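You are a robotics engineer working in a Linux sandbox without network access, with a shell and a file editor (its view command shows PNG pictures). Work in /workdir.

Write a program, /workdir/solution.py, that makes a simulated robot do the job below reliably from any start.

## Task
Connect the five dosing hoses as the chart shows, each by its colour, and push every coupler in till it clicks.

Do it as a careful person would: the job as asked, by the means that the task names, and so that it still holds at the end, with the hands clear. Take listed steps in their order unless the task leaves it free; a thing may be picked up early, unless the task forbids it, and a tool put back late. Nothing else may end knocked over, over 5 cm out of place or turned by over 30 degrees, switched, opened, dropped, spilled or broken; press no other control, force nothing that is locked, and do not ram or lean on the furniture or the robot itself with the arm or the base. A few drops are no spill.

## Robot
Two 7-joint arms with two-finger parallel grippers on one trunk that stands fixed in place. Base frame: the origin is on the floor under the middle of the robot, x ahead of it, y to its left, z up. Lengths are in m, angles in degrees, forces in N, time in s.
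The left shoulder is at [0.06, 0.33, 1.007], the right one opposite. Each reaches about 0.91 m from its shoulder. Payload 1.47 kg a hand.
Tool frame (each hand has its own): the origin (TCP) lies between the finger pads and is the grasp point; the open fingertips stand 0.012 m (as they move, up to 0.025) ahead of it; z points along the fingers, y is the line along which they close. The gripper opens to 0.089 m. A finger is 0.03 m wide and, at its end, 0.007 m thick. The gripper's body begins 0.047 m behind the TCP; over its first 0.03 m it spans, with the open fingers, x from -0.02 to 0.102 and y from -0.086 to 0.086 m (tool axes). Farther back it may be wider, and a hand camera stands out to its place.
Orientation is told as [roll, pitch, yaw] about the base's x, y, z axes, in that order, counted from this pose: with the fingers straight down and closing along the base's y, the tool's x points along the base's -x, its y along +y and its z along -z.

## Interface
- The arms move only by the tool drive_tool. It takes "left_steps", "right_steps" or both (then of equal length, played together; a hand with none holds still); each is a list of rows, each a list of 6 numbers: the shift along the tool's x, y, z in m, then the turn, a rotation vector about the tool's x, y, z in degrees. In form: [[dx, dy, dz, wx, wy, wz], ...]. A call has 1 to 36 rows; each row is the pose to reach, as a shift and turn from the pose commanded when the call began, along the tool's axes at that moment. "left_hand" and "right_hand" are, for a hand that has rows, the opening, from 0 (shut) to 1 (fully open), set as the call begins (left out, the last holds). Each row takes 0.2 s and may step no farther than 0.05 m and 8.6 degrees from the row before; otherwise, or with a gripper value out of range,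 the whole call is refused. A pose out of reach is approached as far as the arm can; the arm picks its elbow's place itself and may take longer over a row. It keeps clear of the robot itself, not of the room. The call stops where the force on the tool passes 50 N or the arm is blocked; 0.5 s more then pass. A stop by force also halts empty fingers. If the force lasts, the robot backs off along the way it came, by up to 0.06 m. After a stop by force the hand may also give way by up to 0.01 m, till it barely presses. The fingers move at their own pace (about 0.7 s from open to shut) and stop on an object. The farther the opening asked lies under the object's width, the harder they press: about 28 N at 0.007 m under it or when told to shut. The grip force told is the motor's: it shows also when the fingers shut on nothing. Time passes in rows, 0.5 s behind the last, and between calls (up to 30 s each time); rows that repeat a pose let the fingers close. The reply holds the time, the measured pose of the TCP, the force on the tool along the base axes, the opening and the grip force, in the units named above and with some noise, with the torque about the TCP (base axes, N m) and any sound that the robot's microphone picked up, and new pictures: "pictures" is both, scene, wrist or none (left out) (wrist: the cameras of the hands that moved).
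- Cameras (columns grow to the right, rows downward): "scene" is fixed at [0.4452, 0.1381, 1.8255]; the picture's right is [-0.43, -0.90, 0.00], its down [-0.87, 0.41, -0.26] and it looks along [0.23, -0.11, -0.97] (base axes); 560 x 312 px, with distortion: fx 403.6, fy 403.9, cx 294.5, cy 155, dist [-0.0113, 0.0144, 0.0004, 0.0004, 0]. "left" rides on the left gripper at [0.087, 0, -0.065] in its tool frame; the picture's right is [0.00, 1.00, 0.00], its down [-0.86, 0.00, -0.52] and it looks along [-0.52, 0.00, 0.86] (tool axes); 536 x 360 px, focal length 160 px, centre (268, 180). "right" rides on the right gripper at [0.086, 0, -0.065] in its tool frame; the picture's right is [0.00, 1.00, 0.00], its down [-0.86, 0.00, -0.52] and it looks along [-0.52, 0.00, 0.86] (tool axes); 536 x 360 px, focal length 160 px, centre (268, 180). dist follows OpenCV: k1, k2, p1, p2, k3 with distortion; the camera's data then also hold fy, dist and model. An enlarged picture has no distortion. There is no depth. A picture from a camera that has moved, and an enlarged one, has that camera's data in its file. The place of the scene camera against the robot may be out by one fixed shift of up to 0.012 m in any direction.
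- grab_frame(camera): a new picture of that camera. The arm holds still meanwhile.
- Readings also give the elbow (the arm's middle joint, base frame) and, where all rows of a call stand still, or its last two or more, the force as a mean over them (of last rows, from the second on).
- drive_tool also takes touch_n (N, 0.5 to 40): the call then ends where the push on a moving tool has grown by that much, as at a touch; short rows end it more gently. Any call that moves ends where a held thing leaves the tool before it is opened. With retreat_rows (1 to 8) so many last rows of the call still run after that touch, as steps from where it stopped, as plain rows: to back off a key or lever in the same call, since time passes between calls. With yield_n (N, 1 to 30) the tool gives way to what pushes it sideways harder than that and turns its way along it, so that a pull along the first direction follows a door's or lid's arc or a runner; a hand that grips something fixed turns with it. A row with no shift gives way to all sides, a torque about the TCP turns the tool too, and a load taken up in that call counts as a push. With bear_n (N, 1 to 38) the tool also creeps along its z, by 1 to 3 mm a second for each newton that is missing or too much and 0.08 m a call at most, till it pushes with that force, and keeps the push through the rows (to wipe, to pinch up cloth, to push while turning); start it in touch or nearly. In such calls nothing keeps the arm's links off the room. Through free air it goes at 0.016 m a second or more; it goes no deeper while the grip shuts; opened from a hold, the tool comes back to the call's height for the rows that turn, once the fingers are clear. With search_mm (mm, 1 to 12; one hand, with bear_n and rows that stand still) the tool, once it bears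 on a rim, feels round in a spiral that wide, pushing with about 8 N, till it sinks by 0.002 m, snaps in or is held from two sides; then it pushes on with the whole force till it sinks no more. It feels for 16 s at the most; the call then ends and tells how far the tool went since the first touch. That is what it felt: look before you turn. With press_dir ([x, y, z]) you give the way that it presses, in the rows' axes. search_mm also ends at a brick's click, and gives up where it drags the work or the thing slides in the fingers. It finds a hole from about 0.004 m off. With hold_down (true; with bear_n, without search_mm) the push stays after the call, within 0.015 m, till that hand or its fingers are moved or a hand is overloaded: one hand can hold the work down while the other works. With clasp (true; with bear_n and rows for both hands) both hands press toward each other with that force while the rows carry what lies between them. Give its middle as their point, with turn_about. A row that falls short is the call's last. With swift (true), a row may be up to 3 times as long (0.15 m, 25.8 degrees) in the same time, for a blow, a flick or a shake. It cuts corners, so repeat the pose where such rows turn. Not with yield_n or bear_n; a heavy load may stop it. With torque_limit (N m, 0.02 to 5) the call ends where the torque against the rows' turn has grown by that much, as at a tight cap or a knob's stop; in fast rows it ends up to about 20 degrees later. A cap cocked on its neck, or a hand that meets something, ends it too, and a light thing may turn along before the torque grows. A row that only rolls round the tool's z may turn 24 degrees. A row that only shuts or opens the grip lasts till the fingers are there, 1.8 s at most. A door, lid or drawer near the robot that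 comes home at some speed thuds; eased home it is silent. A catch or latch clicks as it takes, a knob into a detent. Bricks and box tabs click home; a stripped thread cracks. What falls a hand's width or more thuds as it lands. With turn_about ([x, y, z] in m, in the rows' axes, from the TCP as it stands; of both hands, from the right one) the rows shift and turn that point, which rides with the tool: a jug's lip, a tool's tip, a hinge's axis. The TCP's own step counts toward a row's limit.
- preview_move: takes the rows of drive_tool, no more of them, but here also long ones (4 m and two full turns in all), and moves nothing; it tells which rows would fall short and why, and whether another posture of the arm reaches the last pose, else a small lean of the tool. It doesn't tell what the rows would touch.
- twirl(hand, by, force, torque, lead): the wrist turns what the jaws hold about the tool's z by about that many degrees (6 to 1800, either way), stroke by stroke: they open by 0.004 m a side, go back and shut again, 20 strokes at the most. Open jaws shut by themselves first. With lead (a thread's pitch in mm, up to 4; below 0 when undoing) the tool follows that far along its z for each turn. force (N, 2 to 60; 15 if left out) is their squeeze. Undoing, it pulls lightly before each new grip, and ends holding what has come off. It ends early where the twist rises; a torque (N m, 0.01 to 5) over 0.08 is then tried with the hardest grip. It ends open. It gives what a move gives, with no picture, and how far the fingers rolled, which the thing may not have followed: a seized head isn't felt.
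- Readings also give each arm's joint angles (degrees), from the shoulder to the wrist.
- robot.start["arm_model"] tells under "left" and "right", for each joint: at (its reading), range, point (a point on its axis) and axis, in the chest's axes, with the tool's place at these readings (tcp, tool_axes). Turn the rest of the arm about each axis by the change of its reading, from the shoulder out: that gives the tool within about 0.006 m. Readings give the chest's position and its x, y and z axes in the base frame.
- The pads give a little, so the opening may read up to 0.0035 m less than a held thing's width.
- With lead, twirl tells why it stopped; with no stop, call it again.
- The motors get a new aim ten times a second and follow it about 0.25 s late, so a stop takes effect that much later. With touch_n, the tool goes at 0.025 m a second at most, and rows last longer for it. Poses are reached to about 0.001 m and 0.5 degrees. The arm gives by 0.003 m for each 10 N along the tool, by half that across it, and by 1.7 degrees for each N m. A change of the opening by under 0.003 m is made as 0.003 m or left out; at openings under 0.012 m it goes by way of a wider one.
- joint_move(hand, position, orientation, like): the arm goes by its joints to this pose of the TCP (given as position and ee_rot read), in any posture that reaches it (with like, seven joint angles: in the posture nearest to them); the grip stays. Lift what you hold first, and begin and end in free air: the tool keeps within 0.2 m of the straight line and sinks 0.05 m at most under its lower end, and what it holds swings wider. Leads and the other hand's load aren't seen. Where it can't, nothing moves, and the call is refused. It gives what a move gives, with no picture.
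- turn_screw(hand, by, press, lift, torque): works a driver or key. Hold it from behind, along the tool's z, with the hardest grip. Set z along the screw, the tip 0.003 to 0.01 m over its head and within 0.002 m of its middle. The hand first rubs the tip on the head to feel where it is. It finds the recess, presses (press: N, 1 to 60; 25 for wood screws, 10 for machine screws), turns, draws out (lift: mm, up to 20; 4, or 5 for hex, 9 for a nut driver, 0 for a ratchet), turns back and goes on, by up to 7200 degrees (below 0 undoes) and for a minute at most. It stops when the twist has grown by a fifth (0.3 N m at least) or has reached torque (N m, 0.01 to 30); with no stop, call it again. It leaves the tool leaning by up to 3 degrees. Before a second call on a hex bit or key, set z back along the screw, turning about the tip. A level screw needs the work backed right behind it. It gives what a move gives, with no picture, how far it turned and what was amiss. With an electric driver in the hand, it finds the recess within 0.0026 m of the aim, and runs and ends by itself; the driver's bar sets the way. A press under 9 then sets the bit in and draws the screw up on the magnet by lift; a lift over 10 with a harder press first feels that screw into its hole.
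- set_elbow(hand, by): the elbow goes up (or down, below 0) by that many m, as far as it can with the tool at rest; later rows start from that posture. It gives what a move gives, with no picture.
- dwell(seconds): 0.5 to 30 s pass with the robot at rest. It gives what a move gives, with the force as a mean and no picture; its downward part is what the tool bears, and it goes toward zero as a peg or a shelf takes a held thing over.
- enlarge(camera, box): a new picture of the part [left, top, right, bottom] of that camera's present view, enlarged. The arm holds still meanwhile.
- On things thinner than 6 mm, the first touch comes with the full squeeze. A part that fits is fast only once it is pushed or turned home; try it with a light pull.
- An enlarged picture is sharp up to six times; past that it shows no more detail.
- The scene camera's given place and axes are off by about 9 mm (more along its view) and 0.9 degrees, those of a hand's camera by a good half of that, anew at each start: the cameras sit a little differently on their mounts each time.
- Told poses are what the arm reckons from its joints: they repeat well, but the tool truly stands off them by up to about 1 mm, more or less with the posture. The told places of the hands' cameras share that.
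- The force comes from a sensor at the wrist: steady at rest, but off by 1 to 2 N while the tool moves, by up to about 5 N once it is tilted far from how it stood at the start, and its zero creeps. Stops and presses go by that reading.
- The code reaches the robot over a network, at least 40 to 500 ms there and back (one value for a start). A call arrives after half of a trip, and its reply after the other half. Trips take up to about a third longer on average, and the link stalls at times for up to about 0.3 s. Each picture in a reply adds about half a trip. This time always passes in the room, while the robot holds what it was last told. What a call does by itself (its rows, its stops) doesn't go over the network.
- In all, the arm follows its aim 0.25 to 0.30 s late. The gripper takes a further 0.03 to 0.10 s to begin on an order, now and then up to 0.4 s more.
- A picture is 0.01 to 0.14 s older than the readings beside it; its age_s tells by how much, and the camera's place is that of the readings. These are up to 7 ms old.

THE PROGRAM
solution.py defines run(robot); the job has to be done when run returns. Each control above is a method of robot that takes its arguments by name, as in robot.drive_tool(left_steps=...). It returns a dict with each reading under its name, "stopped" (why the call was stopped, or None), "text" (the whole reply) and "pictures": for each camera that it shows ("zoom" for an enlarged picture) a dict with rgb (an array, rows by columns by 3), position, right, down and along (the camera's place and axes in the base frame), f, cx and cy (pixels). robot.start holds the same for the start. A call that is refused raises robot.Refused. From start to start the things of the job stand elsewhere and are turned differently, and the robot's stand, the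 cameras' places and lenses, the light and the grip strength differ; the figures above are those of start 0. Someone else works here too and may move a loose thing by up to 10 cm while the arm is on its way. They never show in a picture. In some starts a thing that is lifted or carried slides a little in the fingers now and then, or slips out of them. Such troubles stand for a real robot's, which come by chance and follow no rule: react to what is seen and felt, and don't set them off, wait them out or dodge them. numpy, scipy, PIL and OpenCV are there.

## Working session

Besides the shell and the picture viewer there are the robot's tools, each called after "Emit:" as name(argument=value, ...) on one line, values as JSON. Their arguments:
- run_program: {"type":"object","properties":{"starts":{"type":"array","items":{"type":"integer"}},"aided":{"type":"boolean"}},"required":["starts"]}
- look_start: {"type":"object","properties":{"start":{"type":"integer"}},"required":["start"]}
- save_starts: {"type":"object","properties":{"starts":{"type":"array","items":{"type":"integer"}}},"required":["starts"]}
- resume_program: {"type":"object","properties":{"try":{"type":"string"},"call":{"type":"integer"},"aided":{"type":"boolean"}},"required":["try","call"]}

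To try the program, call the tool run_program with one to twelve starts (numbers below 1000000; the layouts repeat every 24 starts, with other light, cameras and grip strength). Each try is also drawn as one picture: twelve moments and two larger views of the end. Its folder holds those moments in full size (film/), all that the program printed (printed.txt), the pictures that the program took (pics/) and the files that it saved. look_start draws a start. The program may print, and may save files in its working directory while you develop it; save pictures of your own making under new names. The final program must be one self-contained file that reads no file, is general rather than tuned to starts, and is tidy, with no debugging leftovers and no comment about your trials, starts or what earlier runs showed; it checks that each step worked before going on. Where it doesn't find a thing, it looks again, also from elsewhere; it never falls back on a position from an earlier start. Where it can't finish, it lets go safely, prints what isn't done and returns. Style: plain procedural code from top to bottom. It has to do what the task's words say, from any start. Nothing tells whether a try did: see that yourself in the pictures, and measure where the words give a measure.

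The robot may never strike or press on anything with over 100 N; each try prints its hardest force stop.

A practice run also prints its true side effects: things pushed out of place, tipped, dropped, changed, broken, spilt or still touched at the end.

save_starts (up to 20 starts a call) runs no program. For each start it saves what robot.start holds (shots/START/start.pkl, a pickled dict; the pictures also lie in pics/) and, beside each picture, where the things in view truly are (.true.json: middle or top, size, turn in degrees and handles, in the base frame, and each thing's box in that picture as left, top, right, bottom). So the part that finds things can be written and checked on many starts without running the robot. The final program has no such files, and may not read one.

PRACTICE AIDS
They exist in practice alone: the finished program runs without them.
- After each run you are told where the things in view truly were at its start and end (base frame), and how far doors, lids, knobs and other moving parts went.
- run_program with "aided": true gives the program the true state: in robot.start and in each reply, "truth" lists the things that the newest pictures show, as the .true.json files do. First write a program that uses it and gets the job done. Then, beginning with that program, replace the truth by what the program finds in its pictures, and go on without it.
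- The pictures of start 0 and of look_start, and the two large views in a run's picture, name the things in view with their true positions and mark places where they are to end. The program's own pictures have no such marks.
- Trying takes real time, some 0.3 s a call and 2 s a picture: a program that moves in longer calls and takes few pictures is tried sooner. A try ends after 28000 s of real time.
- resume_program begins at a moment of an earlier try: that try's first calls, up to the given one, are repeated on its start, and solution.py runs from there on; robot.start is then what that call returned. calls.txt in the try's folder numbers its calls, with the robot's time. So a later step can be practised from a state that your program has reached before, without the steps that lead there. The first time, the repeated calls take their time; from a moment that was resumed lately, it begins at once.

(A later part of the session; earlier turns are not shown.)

Emit:
run_program(starts=[2022,9,81,3,60,18,76,78,61,90,92,2026], aided=true)

```text
start 2022: the program ran to its end; ended at 590 s after 389 calls; force stops 0; side effects: none; picture: runs/042_start2022/film.png
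truly, at the start (base frame, m): blue dosing hose middle [0.6, 0.049, 0.744]; blue coupler middle [0.599, 0.312, 0.748], turned -29.0 degrees; blue coupler middle [0.6, -0.214, 0.748], turned -27.0 degrees; green dosing hose middle [0.662, -0.295, 0.744]; green coupler middle [0.664, -0.147, 0.748], turned -28.0 degrees; green coupler middle [0.658, -0.443, 0.748], turned -13.0 degrees; red dosing hose middle [0.572, -0.2, 0.744]; red coupler middle [0.561, 0.012, 0.748], turned 6.0 degrees; red coupler middle [0.584, -0.413, 0.748], turned 3.0 degrees; yellow dosing hose middle [0.646, 0.23, 0.744]; yellow coupler middle [0.635, 0.463, 0.748], turned 16.0 degrees; yellow coupler middle [0.658, -0.003, 0.748], turned 32.0 degrees; purple dosing hose middle [0.571, 0.276, 0.744]; purple coupler middle [0.584, 0.448, 0.748], turned -21.0 degrees; purple coupler middle [0.559, 0.103, 0.748], turned -20.0 degrees
truly, at the end (base frame, m): blue dosing hose middle [0.724, 0.082, 0.983]; blue coupler middle [0.701, 0.241, 0.909], turned -13.0 degrees; blue coupler middle [0.726, -0.034, 0.823], turned 146.0 degrees; green dosing hose middle [0.735, -0.366, 0.891]; green coupler middle [0.73, -0.328, 0.798], turned 24.0 degrees; green coupler middle [0.73, -0.416, 0.823], turned -166.0 degrees; red dosing hose middle [0.732, -0.091, 0.899]; red coupler middle [0.726, 0.053, 0.823], turned -15.0 degrees; red coupler middle [0.73, -0.222, 0.798], turned 117.0 degrees; yellow dosing hose middle [0.729, 0.246, 0.967]; yellow coupler middle [0.72, 0.397, 0.909], turned -16.0 degrees; yellow coupler middle [0.726, 0.126, 0.823], turned -171.0 degrees; purple dosing hose middle [0.731, -0.197, 0.896]; purple coupler middle [0.726, -0.106, 0.823], turned 42.0 degrees; purple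 coupler middle [0.73, -0.275, 0.798], turned 180.0 degrees; cutlery polisher stop button middle [0.564, 0.62, 0.77], slid to -0.0 (shut 0.0, open 0.004)
truly, parts that move: cutlery polisher stop button slides from 0 (shut) to 4 (open) mm: -0 at the start, -0 to -0 on the way, -0 at the end
All five hoses are connected.

start 9: the program ran to its end; ended at 667 s after 401 calls; force stops 0; side effects: none; picture: runs/042_start9/film.png
truly, at the start (base frame, m): blue dosing hose middle [0.618, 0.107, 0.744]; blue coupler middle [0.614, 0.37, 0.748], turned 1.0 degrees; blue coupler middle [0.62, -0.156, 0.748], turned -25.0 degrees; green dosing hose middle [0.662, -0.19, 0.744]; green coupler middle [0.659, -0.042, 0.748], turned -26.0 degrees; green coupler middle [0.663, -0.338, 0.748], turned -11.0 degrees; red dosing hose middle [0.599, -0.093, 0.744]; red coupler middle [0.574, 0.119, 0.748], turned 10.0 degrees; red coupler middle [0.624, -0.304, 0.748], turned 7.0 degrees; yellow dosing hose middle [0.629, 0.309, 0.744]; yellow coupler middle [0.629, 0.542, 0.748], turned 7.0 degrees; yellow coupler middle [0.631, 0.076, 0.748], turned 26.0 degrees; purple dosing hose middle [0.574, 0.392, 0.744]; purple coupler middle [0.583, 0.564, 0.748], turned -20.0 degrees; purple coupler middle [0.565, 0.219, 0.748], turned -19.0 degrees
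truly, at the end (base frame, m): blue dosing hose middle [0.735, 0.196, 0.98]; blue coupler middle [0.733, 0.365, 0.909], turned -2.0 degrees; blue coupler middle [0.727, 0.066, 0.823], turned 109.0 degrees; green dosing hose middle [0.733, -0.265, 0.891]; green coupler middle [0.73, -0.228, 0.798], turned 24.0 degrees; green coupler middle [0.73, -0.316, 0.823], turned -150.0 degrees; red dosing hose middle [0.731, 0.009, 0.899]; red coupler middle [0.726, 0.153, 0.823], turned -11.0 degrees; red coupler middle [0.73, -0.122, 0.798], turned 133.0 degrees; yellow dosing hose middle [0.734, 0.35, 0.964]; yellow coupler middle [0.721, 0.505, 0.909], turned -12.0 degrees; yellow coupler middle [0.727, 0.226, 0.823], turned 175.0 degrees; purple dosing hose middle [0.732, -0.096, 0.896]; purple coupler middle [0.726, -0.006, 0.823], turned 49.0 degrees; purple coupler middle [0.73, -0.175, 0.798], turned -156.0 degrees; cutlery polisher stop button middle [0.564, 0.72, 0.77], slid to -0.0 (shut 0.0, open 0.004)
truly, parts that move: cutlery polisher stop button slides from 0 (shut) to 4 (open) mm: -0 at the start, -0 to -0 on the way, -0 at the end
All five hoses are connected.

start 81: the program ran to its end; ended at 555 s after 384 calls; force stops 0; side effects: none; picture: runs/042_start81/film.png
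truly, at the start (base frame, m): blue dosing hose middle [0.618, 0.107, 0.744]; blue coupler middle [0.614, 0.37, 0.748], turned 1.0 degrees; blue coupler middle [0.62, -0.156, 0.748], turned -25.0 degrees; green dosing hose middle [0.662, -0.19, 0.744]; green coupler middle [0.659, -0.042, 0.748], turned -26.0 degrees; green coupler middle [0.663, -0.338, 0.748], turned -11.0 degrees; red dosing hose middle [0.599, -0.093, 0.744]; red coupler middle [0.574, 0.119, 0.748], turned 10.0 degrees; red coupler middle [0.624, -0.304, 0.748], turned 7.0 degrees; yellow dosing hose middle [0.629, 0.309, 0.744]; yellow coupler middle [0.629, 0.542, 0.748], turned 7.0 degrees; yellow coupler middle [0.631, 0.076, 0.748], turned 26.0 degrees; purple dosing hose middle [0.574, 0.392, 0.744]; purple coupler middle [0.583, 0.564, 0.748], turned -20.0 degrees; purple coupler middle [0.565, 0.219, 0.748], turned -19.0 degrees
truly, at the end (base frame, m): blue dosing hose middle [0.734, 0.196, 0.98]; blue coupler middle [0.733, 0.365, 0.909], turned -1.0 degrees; blue coupler middle [0.726, 0.066, 0.823], turned 112.0 degrees; green dosing hose middle [0.735, -0.265, 0.891]; green coupler middle [0.73, -0.228, 0.798], turned 28.0 degrees; green coupler middle [0.73, -0.315, 0.823], turned -160.0 degrees; red dosing hose middle [0.731, 0.009, 0.899]; red coupler middle [0.726, 0.154, 0.823], turned -10.0 degrees; red coupler middle [0.73, -0.122, 0.798], turned 126.0 degrees; yellow dosing hose middle [0.732, 0.35, 0.964]; yellow coupler middle [0.721, 0.505, 0.909], turned -9.0 degrees; yellow coupler middle [0.726, 0.226, 0.823], turned 170.0 degrees; purple dosing hose middle [0.732, -0.096, 0.896]; purple coupler middle [0.726, -0.006, 0.823], turned 28.0 degrees; purple coupler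 middle [0.73, -0.175, 0.798], turned -158.0 degrees; cutlery polisher stop button middle [0.564, 0.72, 0.77], slid to -0.0 (shut 0.0, open 0.004)
truly, parts that move: cutlery polisher stop button slides from 0 (shut) to 4 (open) mm: -0 at the start, -0 to -0 on the way, -0 at the end
All five hoses are connected.

start 3: the program ran to its end; ended at 896 s after 517 calls; force stops 0; side effects: none; picture: runs/042_start3/film.png
truly, at the start (base frame, m): blue dosing hose middle [0.646, 0.041, 0.744]; blue coupler middle [0.61, 0.301, 0.748], turned 11.0 degrees; blue coupler middle [0.68, -0.219, 0.748], turned 161.0 degrees; green dosing hose middle [0.664, -0.189, 0.744]; green coupler middle [0.653, -0.042, 0.748], turned 52.0 degrees; green coupler middle [0.675, -0.337, 0.748], turned 31.0 degrees; red dosing hose middle [0.572, -0.107, 0.744]; red coupler middle [0.584, 0.106, 0.748], turned 1.0 degrees; red coupler middle [0.562, -0.32, 0.748], turned -2.0 degrees; yellow dosing hose middle [0.635, 0.274, 0.744]; yellow coupler middle [0.615, 0.505, 0.748], turned 24.0 degrees; yellow coupler middle [0.671, 0.043, 0.748], turned 59.0 degrees; purple dosing hose middle [0.565, 0.362, 0.744]; purple coupler middle [0.563, 0.535, 0.748], turned -16.0 degrees; purple coupler middle [0.568, 0.189, 0.748], turned -15.0 degrees
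truly, at the end (base frame, m): blue dosing hose middle [0.747, 0.192, 0.979]; blue coupler middle [0.749, 0.363, 0.909], turned -16.0 degrees; blue coupler middle [0.726, 0.066, 0.823], turned 110.0 degrees; green dosing hose middle [0.732, -0.266, 0.891]; green coupler middle [0.73, -0.228, 0.798], turned 36.0 degrees; green coupler middle [0.73, -0.316, 0.823], turned -158.0 degrees; red dosing hose middle [0.732, 0.008, 0.899]; red coupler middle [0.726, 0.153, 0.823], turned -17.0 degrees; red coupler middle [0.73, -0.122, 0.798], turned 127.0 degrees; yellow dosing hose middle [0.729, 0.345, 0.965]; yellow coupler middle [0.723, 0.498, 0.909], turned 9.0 degrees; yellow coupler middle [0.726, 0.226, 0.823], turned 145.0 degrees; purple dosing hose middle [0.731, -0.096, 0.896]; purple coupler middle [0.726, -0.006, 0.823], turned 49.0 degrees; purple coupler middle [0.73, -0.175, 0.798], turned -169.0 degrees; cutlery polisher stop button middle [0.564, 0.72, 0.77], slid to -0.0 (shut 0.0, open 0.004)
truly, parts that move: cutlery polisher stop button slides from 0 (shut) to 4 (open) mm: -0 at the start, -0 to -0 on the way, -0 at the end
blue hose: the coupler did not come up with the fingers
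blue hose: the fingers missed it
blue hose: the fingers have no room at the blue coupler
All five hoses are connected.

start 60: the program ran to its end; ended at 573 s after 405 calls; force stops 0; side effects: none; picture: runs/042_start60/film.png
truly, at the start (base frame, m): blue dosing hose middle [0.607, 0.037, 0.744]; blue coupler middle [0.611, 0.3, 0.748], turned -31.0 degrees; blue coupler middle [0.601, -0.226, 0.748], turned -28.0 degrees; green dosing hose middle [0.654, -0.164, 0.744]; green coupler middle [0.663, -0.016, 0.748], turned -31.0 degrees; green coupler middle [0.643, -0.311, 0.748], turned -16.0 degrees; red dosing hose middle [0.575, -0.11, 0.744]; red coupler middle [0.577, 0.103, 0.748], turned 3.0 degrees; red coupler middle [0.572, -0.323, 0.748], turned -1.0 degrees; yellow dosing hose middle [0.644, 0.334, 0.744]; yellow coupler middle [0.638, 0.566, 0.748], turned 15.0 degrees; yellow coupler middle [0.651, 0.101, 0.748], turned 31.0 degrees; purple dosing hose middle [0.574, 0.379, 0.744]; purple coupler middle [0.58, 0.552, 0.748], turned -19.0 degrees; purple coupler middle [0.569, 0.207, 0.748], turned -18.0 degrees
truly, at the end (base frame, m): blue dosing hose middle [0.739, 0.194, 0.981]; blue coupler middle [0.738, 0.36, 0.909], turned -1.0 degrees; blue coupler middle [0.727, 0.066, 0.823], turned 103.0 degrees; green dosing hose middle [0.733, -0.265, 0.891]; green coupler middle [0.73, -0.228, 0.798], turned 33.0 degrees; green coupler middle [0.73, -0.315, 0.823], turned -173.0 degrees; red dosing hose middle [0.731, 0.009, 0.899]; red coupler middle [0.726, 0.154, 0.823], turned -10.0 degrees; red coupler middle [0.73, -0.122, 0.798], turned 107.0 degrees; yellow dosing hose middle [0.747, 0.34, 0.967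]; yellow coupler middle [0.757, 0.488, 0.909], turned 9.0 degrees; yellow coupler middle [0.726, 0.226, 0.823], turned 143.0 degrees; purple dosing hose middle [0.731, -0.096, 0.896]; purple coupler middle [0.726, -0.006, 0.823], turned 49.0 degrees; purple coupler middle [0.73, -0.175, 0.798], turned -151.0 degrees; cutlery polisher stop button middle [0.564, 0.72, 0.77], slid to -0.0 (shut 0.0, open 0.004)
truly, parts that move: cutlery polisher stop button slides from 0 (shut) to 4 (open) mm: -0 at the start, -0 to -0 on the way, -0 at the end
All five hoses are connected.

start 18: the program ran to its end; ended at 847 s after 466 calls; force stops 0; side effects: none; picture: runs/042_start18/film.png
truly, at the start (base frame, m): blue dosing hose middle [0.617, 0.032, 0.744]; blue coupler middle [0.619, 0.295, 0.748], turned -30.0 degrees; blue coupler middle [0.613, -0.231, 0.748], turned -28.0 degrees; green dosing hose middle [0.653, -0.211, 0.744]; green coupler middle [0.644, -0.063, 0.748], turned -24.0 degrees; green coupler middle [0.66, -0.358, 0.748], turned -9.0 degrees; red dosing hose middle [0.568, -0.181, 0.744]; red coupler middle [0.578, 0.032, 0.748], turned 1.0 degrees; red coupler middle [0.559, -0.394, 0.748], turned -3.0 degrees; yellow dosing hose middle [0.651, 0.24, 0.744]; yellow coupler middle [0.644, 0.473, 0.748], turned 15.0 degrees; yellow coupler middle [0.658, 0.007, 0.748], turned 31.0 degrees; purple dosing hose middle [0.567, 0.299, 0.744]; purple coupler middle [0.568, 0.472, 0.748], turned -17.0 degrees; purple coupler middle [0.567, 0.126, 0.748], turned -16.0 degrees
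truly, at the end (base frame, m): blue dosing hose middle [0.726, 0.127, 0.984]; blue coupler middle [0.703, 0.287, 0.909], turned -28.0 degrees; blue coupler middle [0.727, 0.016, 0.823], turned 131.0 degrees; green dosing hose middle [0.734, -0.315, 0.891]; green coupler middle [0.73, -0.278, 0.798], turned 34.0 degrees; green coupler middle [0.73, -0.365, 0.823], turned -155.0 degrees; red dosing hose middle [0.732, -0.041, 0.899]; red coupler middle [0.726, 0.104, 0.823], turned -16.0 degrees; red coupler middle [0.73, -0.172, 0.798], turned 120.0 degrees; yellow dosing hose middle [0.734, 0.293, 0.967]; yellow coupler middle [0.725, 0.443, 0.909], turned 4.0 degrees; yellow coupler middle [0.726, 0.176, 0.823], turned 176.0 degrees; purple dosing hose middle [0.731, -0.144, 0.896]; purple coupler middle [0.726, -0.056, 0.823], turned 45.0 degrees; purple coupler middle [0.73, -0.225, 0.798], turned -152.0 degrees; cutlery polisher stop button middle [0.564, 0.67, 0.77], slid to -0.0 (shut 0.0, open 0.004)
truly, parts that move: cutlery polisher stop button slides from 0 (shut) to 4 (open) mm: -0 at the start, -0 to -0 on the way, -0 at the end
purple hose: the purple coupler does not sit in the fingers as it shou
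All five hoses are connected.

start 76: the program ran to its end; ended at 590 s after 399 calls; force stops 0; side effects: none; picture: runs/042_start76/film.png
truly, at the start (base frame, m): blue dosing hose middle [0.607, -0.004, 0.744]; blue coupler middle [0.595, 0.259, 0.748], turned -27.0 degrees; blue coupler middle [0.618, -0.266, 0.748], turned -25.0 degrees; green dosing hose middle [0.665, -0.31, 0.744]; green coupler middle [0.655, -0.162, 0.748], turned -23.0 degrees; green coupler middle [0.675, -0.457, 0.748], turned -8.0 degrees; red dosing hose middle [0.585, -0.258, 0.744]; red coupler middle [0.586, -0.045, 0.748], turned 3.0 degrees; red coupler middle [0.584, -0.471, 0.748], turned -1.0 degrees; yellow dosing hose middle [0.644, 0.157, 0.744]; yellow coupler middle [0.653, 0.39, 0.748], turned 11.0 degrees; yellow coupler middle [0.634, -0.076, 0.748], turned 27.0 degrees; purple dosing hose middle [0.574, 0.226, 0.744]; purple coupler middle [0.572, 0.399, 0.748], turned -16.0 degrees; purple coupler middle [0.576, 0.053, 0.748], turned -15.0 degrees; rinse aid jerrycan middle [0.757, 0.209, 0.823], turned -97.0 degrees
truly, at the end (base frame, m): blue dosing hose middle [0.733, 0.046, 0.98]; blue coupler middle [0.716, 0.214, 0.909], turned -6.0 degrees; blue coupler middle [0.726, -0.084, 0.823], turned 166.0 degrees; green dosing hose middle [0.734, -0.416, 0.891]; green coupler middle [0.73, -0.378, 0.798], turned 22.0 degrees; green coupler middle [0.73, -0.466, 0.823], turned -160.0 degrees; red dosing hose middle [0.734, -0.141, 0.899]; red coupler middle [0.726, 0.004, 0.823], turned -21.0 degrees; red coupler middle [0.73, -0.272, 0.798], turned 119.0 degrees; yellow dosing hose middle [0.749, 0.204, 0.965]; yellow coupler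 middle [0.75, 0.353, 0.909], turned 30.0 degrees; yellow coupler middle [0.726, 0.076, 0.823], turned -130.0 degrees; purple dosing hose middle [0.733, -0.247, 0.896]; purple coupler middle [0.727, -0.156, 0.823], turned 39.0 degrees; purple coupler middle [0.73, -0.325, 0.798], turned -179.0 degrees; cutlery polisher stop button middle [0.564, 0.57, 0.77], slid to -0.0 (shut 0.0, open 0.004)
truly, parts that move: cutlery polisher stop button slides from 0 (shut) to 4 (open) mm: -0 at the start, -0 to -0 on the way, -0 at the end
All five hoses are connected.

start 78: the program ran to its end; ended at 661 s after 430 calls; force stops 0; side effects: none; picture: runs/042_start78/film.png
truly, at the start (base frame, m): blue dosing hose middle [0.6, 0.049, 0.744]; blue coupler middle [0.599, 0.312, 0.748], turned -29.0 degrees; blue coupler middle [0.6, -0.214, 0.748], turned -27.0 degrees; green dosing hose middle [0.662, -0.295, 0.744]; green coupler middle [0.664, -0.147, 0.748], turned -28.0 degrees; green coupler middle [0.658, -0.443, 0.748], turned -13.0 degrees; red dosing hose middle [0.572, -0.2, 0.744]; red coupler middle [0.561, 0.012, 0.748], turned 6.0 degrees; red coupler middle [0.584, -0.413, 0.748], turned 3.0 degrees; yellow dosing hose middle [0.646, 0.23, 0.744]; yellow coupler middle [0.635, 0.463, 0.748], turned 16.0 degrees; yellow coupler middle [0.658, -0.003, 0.748], turned 32.0 degrees; purple dosing hose middle [0.571, 0.276, 0.744]; purple coupler middle [0.584, 0.448, 0.748], turned -21.0 degrees; purple coupler middle [0.559, 0.103, 0.748], turned -20.0 degrees; rinse aid jerrycan middle [0.743, 0.246, 0.823], turned -84.0 degrees
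truly, at the end (base frame, m): blue dosing hose middle [0.722, 0.081, 0.984]; blue coupler middle [0.702, 0.242, 0.909], turned -35.0 degrees; blue coupler middle [0.727, -0.034, 0.823], turned 170.0 degrees; green dosing hose middle [0.734, -0.366, 0.891]; green coupler middle [0.73, -0.328, 0.798], turned 27.0 degrees; green coupler middle [0.73, -0.415, 0.823], turned -159.0 degrees; red dosing hose middle [0.734, -0.091, 0.899]; red coupler middle [0.726, 0.054, 0.823], turned -44.0 degrees; red coupler middle [0.73, -0.222, 0.798], turned 155.0 degrees; yellow dosing hose middle [0.727, 0.244, 0.966]; yellow coupler middle [0.72, 0.398, 0.909], turned -25.0 degrees; yellow coupler middle [0.727, 0.126, 0.823], turned 164.0 degrees; purple dosing hose middle [0.733, -0.197, 0.896]; purple coupler middle [0.727, -0.106, 0.823], turned 45.0 degrees; purple coupler middle [0.73, -0.275, 0.798], turned -179.0 degrees
truly, parts that move: cutlery polisher stop button slides from 0 (shut) to 4 (open) mm: -0 at the start, -0 to -0 on the way, -0 at the end
All five hoses are connected.

start 61: the program ran to its end; ended at 613 s after 409 calls; force stops 0; side effects: none; picture: runs/042_start61/film.png
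truly, at the start (base frame, m): blue dosing hose middle [0.613, 0.01, 0.744]; blue coupler middle [0.613, 0.273, 0.748], turned -34.0 degrees; blue coupler middle [0.613, -0.253, 0.748], turned -31.0 degrees; green dosing hose middle [0.671, -0.294, 0.744]; green coupler middle [0.658, -0.146, 0.748], turned -22.0 degrees; green coupler middle [0.683, -0.441, 0.748], turned -7.0 degrees; red dosing hose middle [0.569, -0.226, 0.744]; red coupler middle [0.561, -0.014, 0.748], turned 5.0 degrees; red coupler middle [0.576, -0.439, 0.748], turned 2.0 degrees; yellow dosing hose middle [0.64, 0.204, 0.744]; yellow coupler middle [0.621, 0.436, 0.748], turned 18.0 degrees; yellow coupler middle [0.66, -0.029, 0.748], turned 34.0 degrees; purple dosing hose middle [0.583, 0.288, 0.744]; purple coupler middle [0.583, 0.461, 0.748], turned -17.0 degrees; purple coupler middle [0.582, 0.115, 0.748], turned -16.0 degrees; rinse aid jerrycan middle [0.754, 0.261, 0.823], turned -89.0 degrees
truly, at the end (base frame, m): blue dosing hose middle [0.726, 0.093, 0.981]; blue coupler middle [0.713, 0.261, 0.909], turned -24.0 degrees; blue coupler middle [0.727, -0.034, 0.823], turned 170.0 degrees; green dosing hose middle [0.735, -0.366, 0.891]; green coupler middle [0.73, -0.328, 0.798], turned 23.0 degrees; green coupler middle [0.73, -0.415, 0.823], turned -158.0 degrees; red dosing hose middle [0.73, -0.091, 0.899]; red coupler middle [0.726, 0.054, 0.823], turned -14.0 degrees; red coupler middle [0.73, -0.222, 0.798], turned 108.0 degrees; yellow dosing hose middle [0.748, 0.249, 0.964]; yellow coupler middle [0.759, 0.403, 0.909], turned 5.0 degrees; yellow coupler middle [0.727, 0.126, 0.823], turned 148.0 degrees; purple dosing hose middle [0.737, -0.196, 0.896];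 purple coupler middle [0.727, -0.106, 0.823], turned 44.0 degrees; purple coupler middle [0.73, -0.275, 0.798], turned -155.0 degrees; cutlery polisher stop button middle [0.564, 0.62, 0.77], slid to -0.0 (shut 0.0, open 0.004)
truly, parts that move: cutlery polisher stop button slides from 0 (shut) to 4 (open) mm: -0 at the start, -0 to -0 on the way, -0 at the end
All five hoses are connected.

start 90: the program ran to its end; ended at 716 s after 476 calls; force stops 0; side effects: none; picture: runs/042_start90/film.png
truly, at the start (base frame, m): blue dosing hose middle [0.617, 0.032, 0.744]; blue coupler middle [0.619, 0.295, 0.748], turned -30.0 degrees; blue coupler middle [0.613, -0.231, 0.748], turned -28.0 degrees; green dosing hose middle [0.653, -0.211, 0.744]; green coupler middle [0.644, -0.063, 0.748], turned -24.0 degrees; green coupler middle [0.66, -0.359, 0.748], turned -9.0 degrees; red dosing hose middle [0.568, -0.181, 0.744]; red coupler middle [0.578, 0.032, 0.748], turned 1.0 degrees; red coupler middle [0.559, -0.394, 0.748], turned -3.0 degrees; yellow dosing hose middle [0.651, 0.24, 0.744]; yellow coupler middle [0.644, 0.473, 0.748], turned 15.0 degrees; yellow coupler middle [0.658, 0.007, 0.748], turned 31.0 degrees; purple dosing hose middle [0.567, 0.299, 0.744]; purple coupler middle [0.569, 0.472, 0.748], turned -17.0 degrees; purple coupler middle [0.567, 0.126, 0.748], turned -16.0 degrees; rinse aid jerrycan middle [0.744, 0.29, 0.823], turned -85.0 degrees
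truly, at the end (base frame, m): blue dosing hose middle [0.724, 0.127, 0.984]; blue coupler middle [0.703, 0.287, 0.909], turned -35.0 degrees; blue coupler middle [0.726, 0.016, 0.823], turned 131.0 degrees; green dosing hose middle [0.734, -0.316, 0.891]; green coupler middle [0.73, -0.278, 0.798], turned 12.0 degrees; green coupler middle [0.73, -0.366, 0.823], turned -150.0 degrees; red dosing hose middle [0.731, -0.042, 0.899]; red coupler middle [0.726, 0.103, 0.823], turned -16.0 degrees; red coupler middle [0.73, -0.172, 0.798], turned 101.0 degrees; yellow dosing hose middle [0.734, 0.294, 0.967]; yellow coupler middle [0.725, 0.443, 0.909], turned 5.0 degrees; yellow coupler middle [0.727, 0.176, 0.823], turned 177.0 degrees; purple dosing hose middle [0.732, -0.146, 0.896]; purple coupler middle [0.726, -0.056, 0.823], turned 43.0 degrees; purple coupler middle [0.73, -0.225, 0.798], turned -151.0 degrees
truly, parts that move: cutlery polisher stop button slides from 0 (shut) to 4 (open) mm: -0 at the start, -0 to -0 on the way, -0 at the end
All five hoses are connected.

start 92: the program ran to its end; ended at 731 s after 430 calls; force stops 0; side effects: none; picture: runs/042_start92/film.png
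truly, at the start (base frame, m): blue dosing hose middle [0.669, -0.003, 0.744]; blue coupler middle [0.667, 0.26, 0.748], turned -29.0 degrees; blue coupler middle [0.671, -0.266, 0.748], turned -27.0 degrees; green dosing hose middle [0.662, -0.305, 0.744]; green coupler middle [0.647, -0.157, 0.748], turned -22.0 degrees; green coupler middle [0.676, -0.452, 0.748], turned -7.0 degrees; red dosing hose middle [0.584, -0.262, 0.744]; red coupler middle [0.579, -0.049, 0.748], turned 5.0 degrees; red coupler middle [0.589, -0.475, 0.748], turned 1.0 degrees; yellow dosing hose middle [0.64, 0.154, 0.744]; yellow coupler middle [0.645, 0.386, 0.748], turned 12.0 degrees; yellow coupler middle [0.635, -0.08, 0.748], turned 28.0 degrees; purple dosing hose middle [0.559, 0.236, 0.744]; purple coupler middle [0.556, 0.409, 0.748], turned -16.0 degrees; purple coupler middle [0.562, 0.063, 0.748], turned -15.0 degrees
truly, at the end (base frame, m): blue dosing hose middle [0.743, 0.051, 0.977]; blue coupler middle [0.74, 0.224, 0.909], turned -5.0 degrees; blue coupler middle [0.726, -0.084, 0.823], turned 124.0 degrees; green dosing hose middle [0.733, -0.416, 0.891]; green coupler middle [0.73, -0.378, 0.798], turned 23.0 degrees; green coupler middle [0.73, -0.465, 0.823], turned -160.0 degrees; red dosing hose middle [0.732, -0.141, 0.899]; red coupler middle [0.726, 0.004, 0.823], turned -20.0 degrees; red coupler middle [0.73, -0.272, 0.798], turned 120.0 degrees; yellow dosing hose middle [0.746, 0.196, 0.965]; yellow coupler middle [0.766, 0.348, 0.909], turned 0.0 degrees; yellow coupler middle [0.727, 0.076, 0.823], turned 134.0 degrees; purple dosing hose middle [0.731, -0.246, 0.896]; purple coupler middle [0.726, -0.156, 0.823], turned 41.0 degrees; purple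 coupler middle [0.73, -0.325, 0.798], turned -179.0 degrees; cutlery polisher stop button middle [0.564, 0.57, 0.77], slid to -0.0 (shut 0.0, open 0.004)
truly, parts that move: cutlery polisher stop button slides from 0 (shut) to 4 (open) mm: -0 at the start, -0 to -0 on the way, -0 at the end
All five hoses are connected.

start 2026: the program ran to its end; ended at 687 s after 479 calls; force stops 0; side effects: none; picture: runs/042_start2026/film.png
truly, at the start (base frame, m): blue dosing hose middle [0.604, 0.009, 0.744]; blue coupler middle [0.608, 0.273, 0.748], turned -81.0 degrees; blue coupler middle [0.599, -0.253, 0.748], turned -23.0 degrees; green dosing hose middle [0.647, -0.255, 0.744]; green coupler middle [0.657, -0.108, 0.748], turned -31.0 degrees; green coupler middle [0.636, -0.403, 0.748], turned -16.0 degrees; red dosing hose middle [0.578, -0.21, 0.744]; red coupler middle [0.578, 0.003, 0.748], turned -7.0 degrees; red coupler middle [0.578, -0.423, 0.748], turned -11.0 degrees; yellow dosing hose middle [0.659, 0.197, 0.744]; yellow coupler middle [0.676, 0.43, 0.748], turned 9.0 degrees; yellow coupler middle [0.642, -0.035, 0.748], turned 23.0 degrees; purple dosing hose middle [0.594, 0.247, 0.744]; purple coupler middle [0.61, 0.419, 0.748], turned -23.0 degrees; purple coupler middle [0.578, 0.075, 0.748], turned -22.0 degrees; rinse aid jerrycan middle [0.778, 0.253, 0.823], turned -85.0 degrees
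truly, at the end (base frame, m): blue dosing hose middle [0.738, 0.087, 0.983]; blue coupler middle [0.736, 0.249, 0.909], turned -6.0 degrees; blue coupler middle [0.726, -0.034, 0.823], turned 153.0 degrees; green dosing hose middle [0.734, -0.366, 0.891]; green coupler middle [0.73, -0.328, 0.798], turned 30.0 degrees; green coupler middle [0.73, -0.415, 0.823], turned 175.0 degrees; red dosing hose middle [0.73, -0.092, 0.899]; red coupler middle [0.726, 0.053, 0.823], turned -16.0 degrees; red coupler middle [0.73, -0.222, 0.798], turned 110.0 degrees; yellow dosing hose middle [0.771, 0.25, 0.953]; yellow coupler middle [0.745, 0.391, 0.909], turned 35.0 degrees; yellow coupler middle [0.726, 0.126, 0.823], turned -169.0 degrees; purple dosing hose middle [0.735, -0.194, 0.895]; purple coupler middle [0.726, -0.106, 0.823], turned 67.0 degrees; purple coupler middle [0.73, -0.275, 0.798], turned -180.0 degrees; cutlery polisher stop button middle [0.564, 0.62, 0.77], slid to -0.0 (shut 0.0, open 0.004)
truly, parts that move: cutlery polisher stop button slides from 0 (shut) to 4 (open) mm: -0 at the start, -0 to -0 on the way, -0 at the end
purple hose: the fingers missed it
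All five hoses are connected.
```

```bash
cd /workdir && dev/mk.sh && awk 'length>120' solution.py; wc -l solution.py; grep -n "truth\|hook\|open(\|imwrite\|pickle" solution.py; python3 -c "import ast;ast.parse(open('solution.py').read())"; cat dev/mk.sh
```

```text
1493 solution.py
1324:    """Lets go; at a can, draws the hand straight out from under the bows, which its camera could hook as it turns."""
#!/bin/bash
cd /workdir; cat src/a_head.py src/b_move.py src/c_see.py src/d_task.py src/e_act.py src/f_run.py "$@" > solution.py; python3 -c "import ast;ast.parse(open('solution.py').read())"
```

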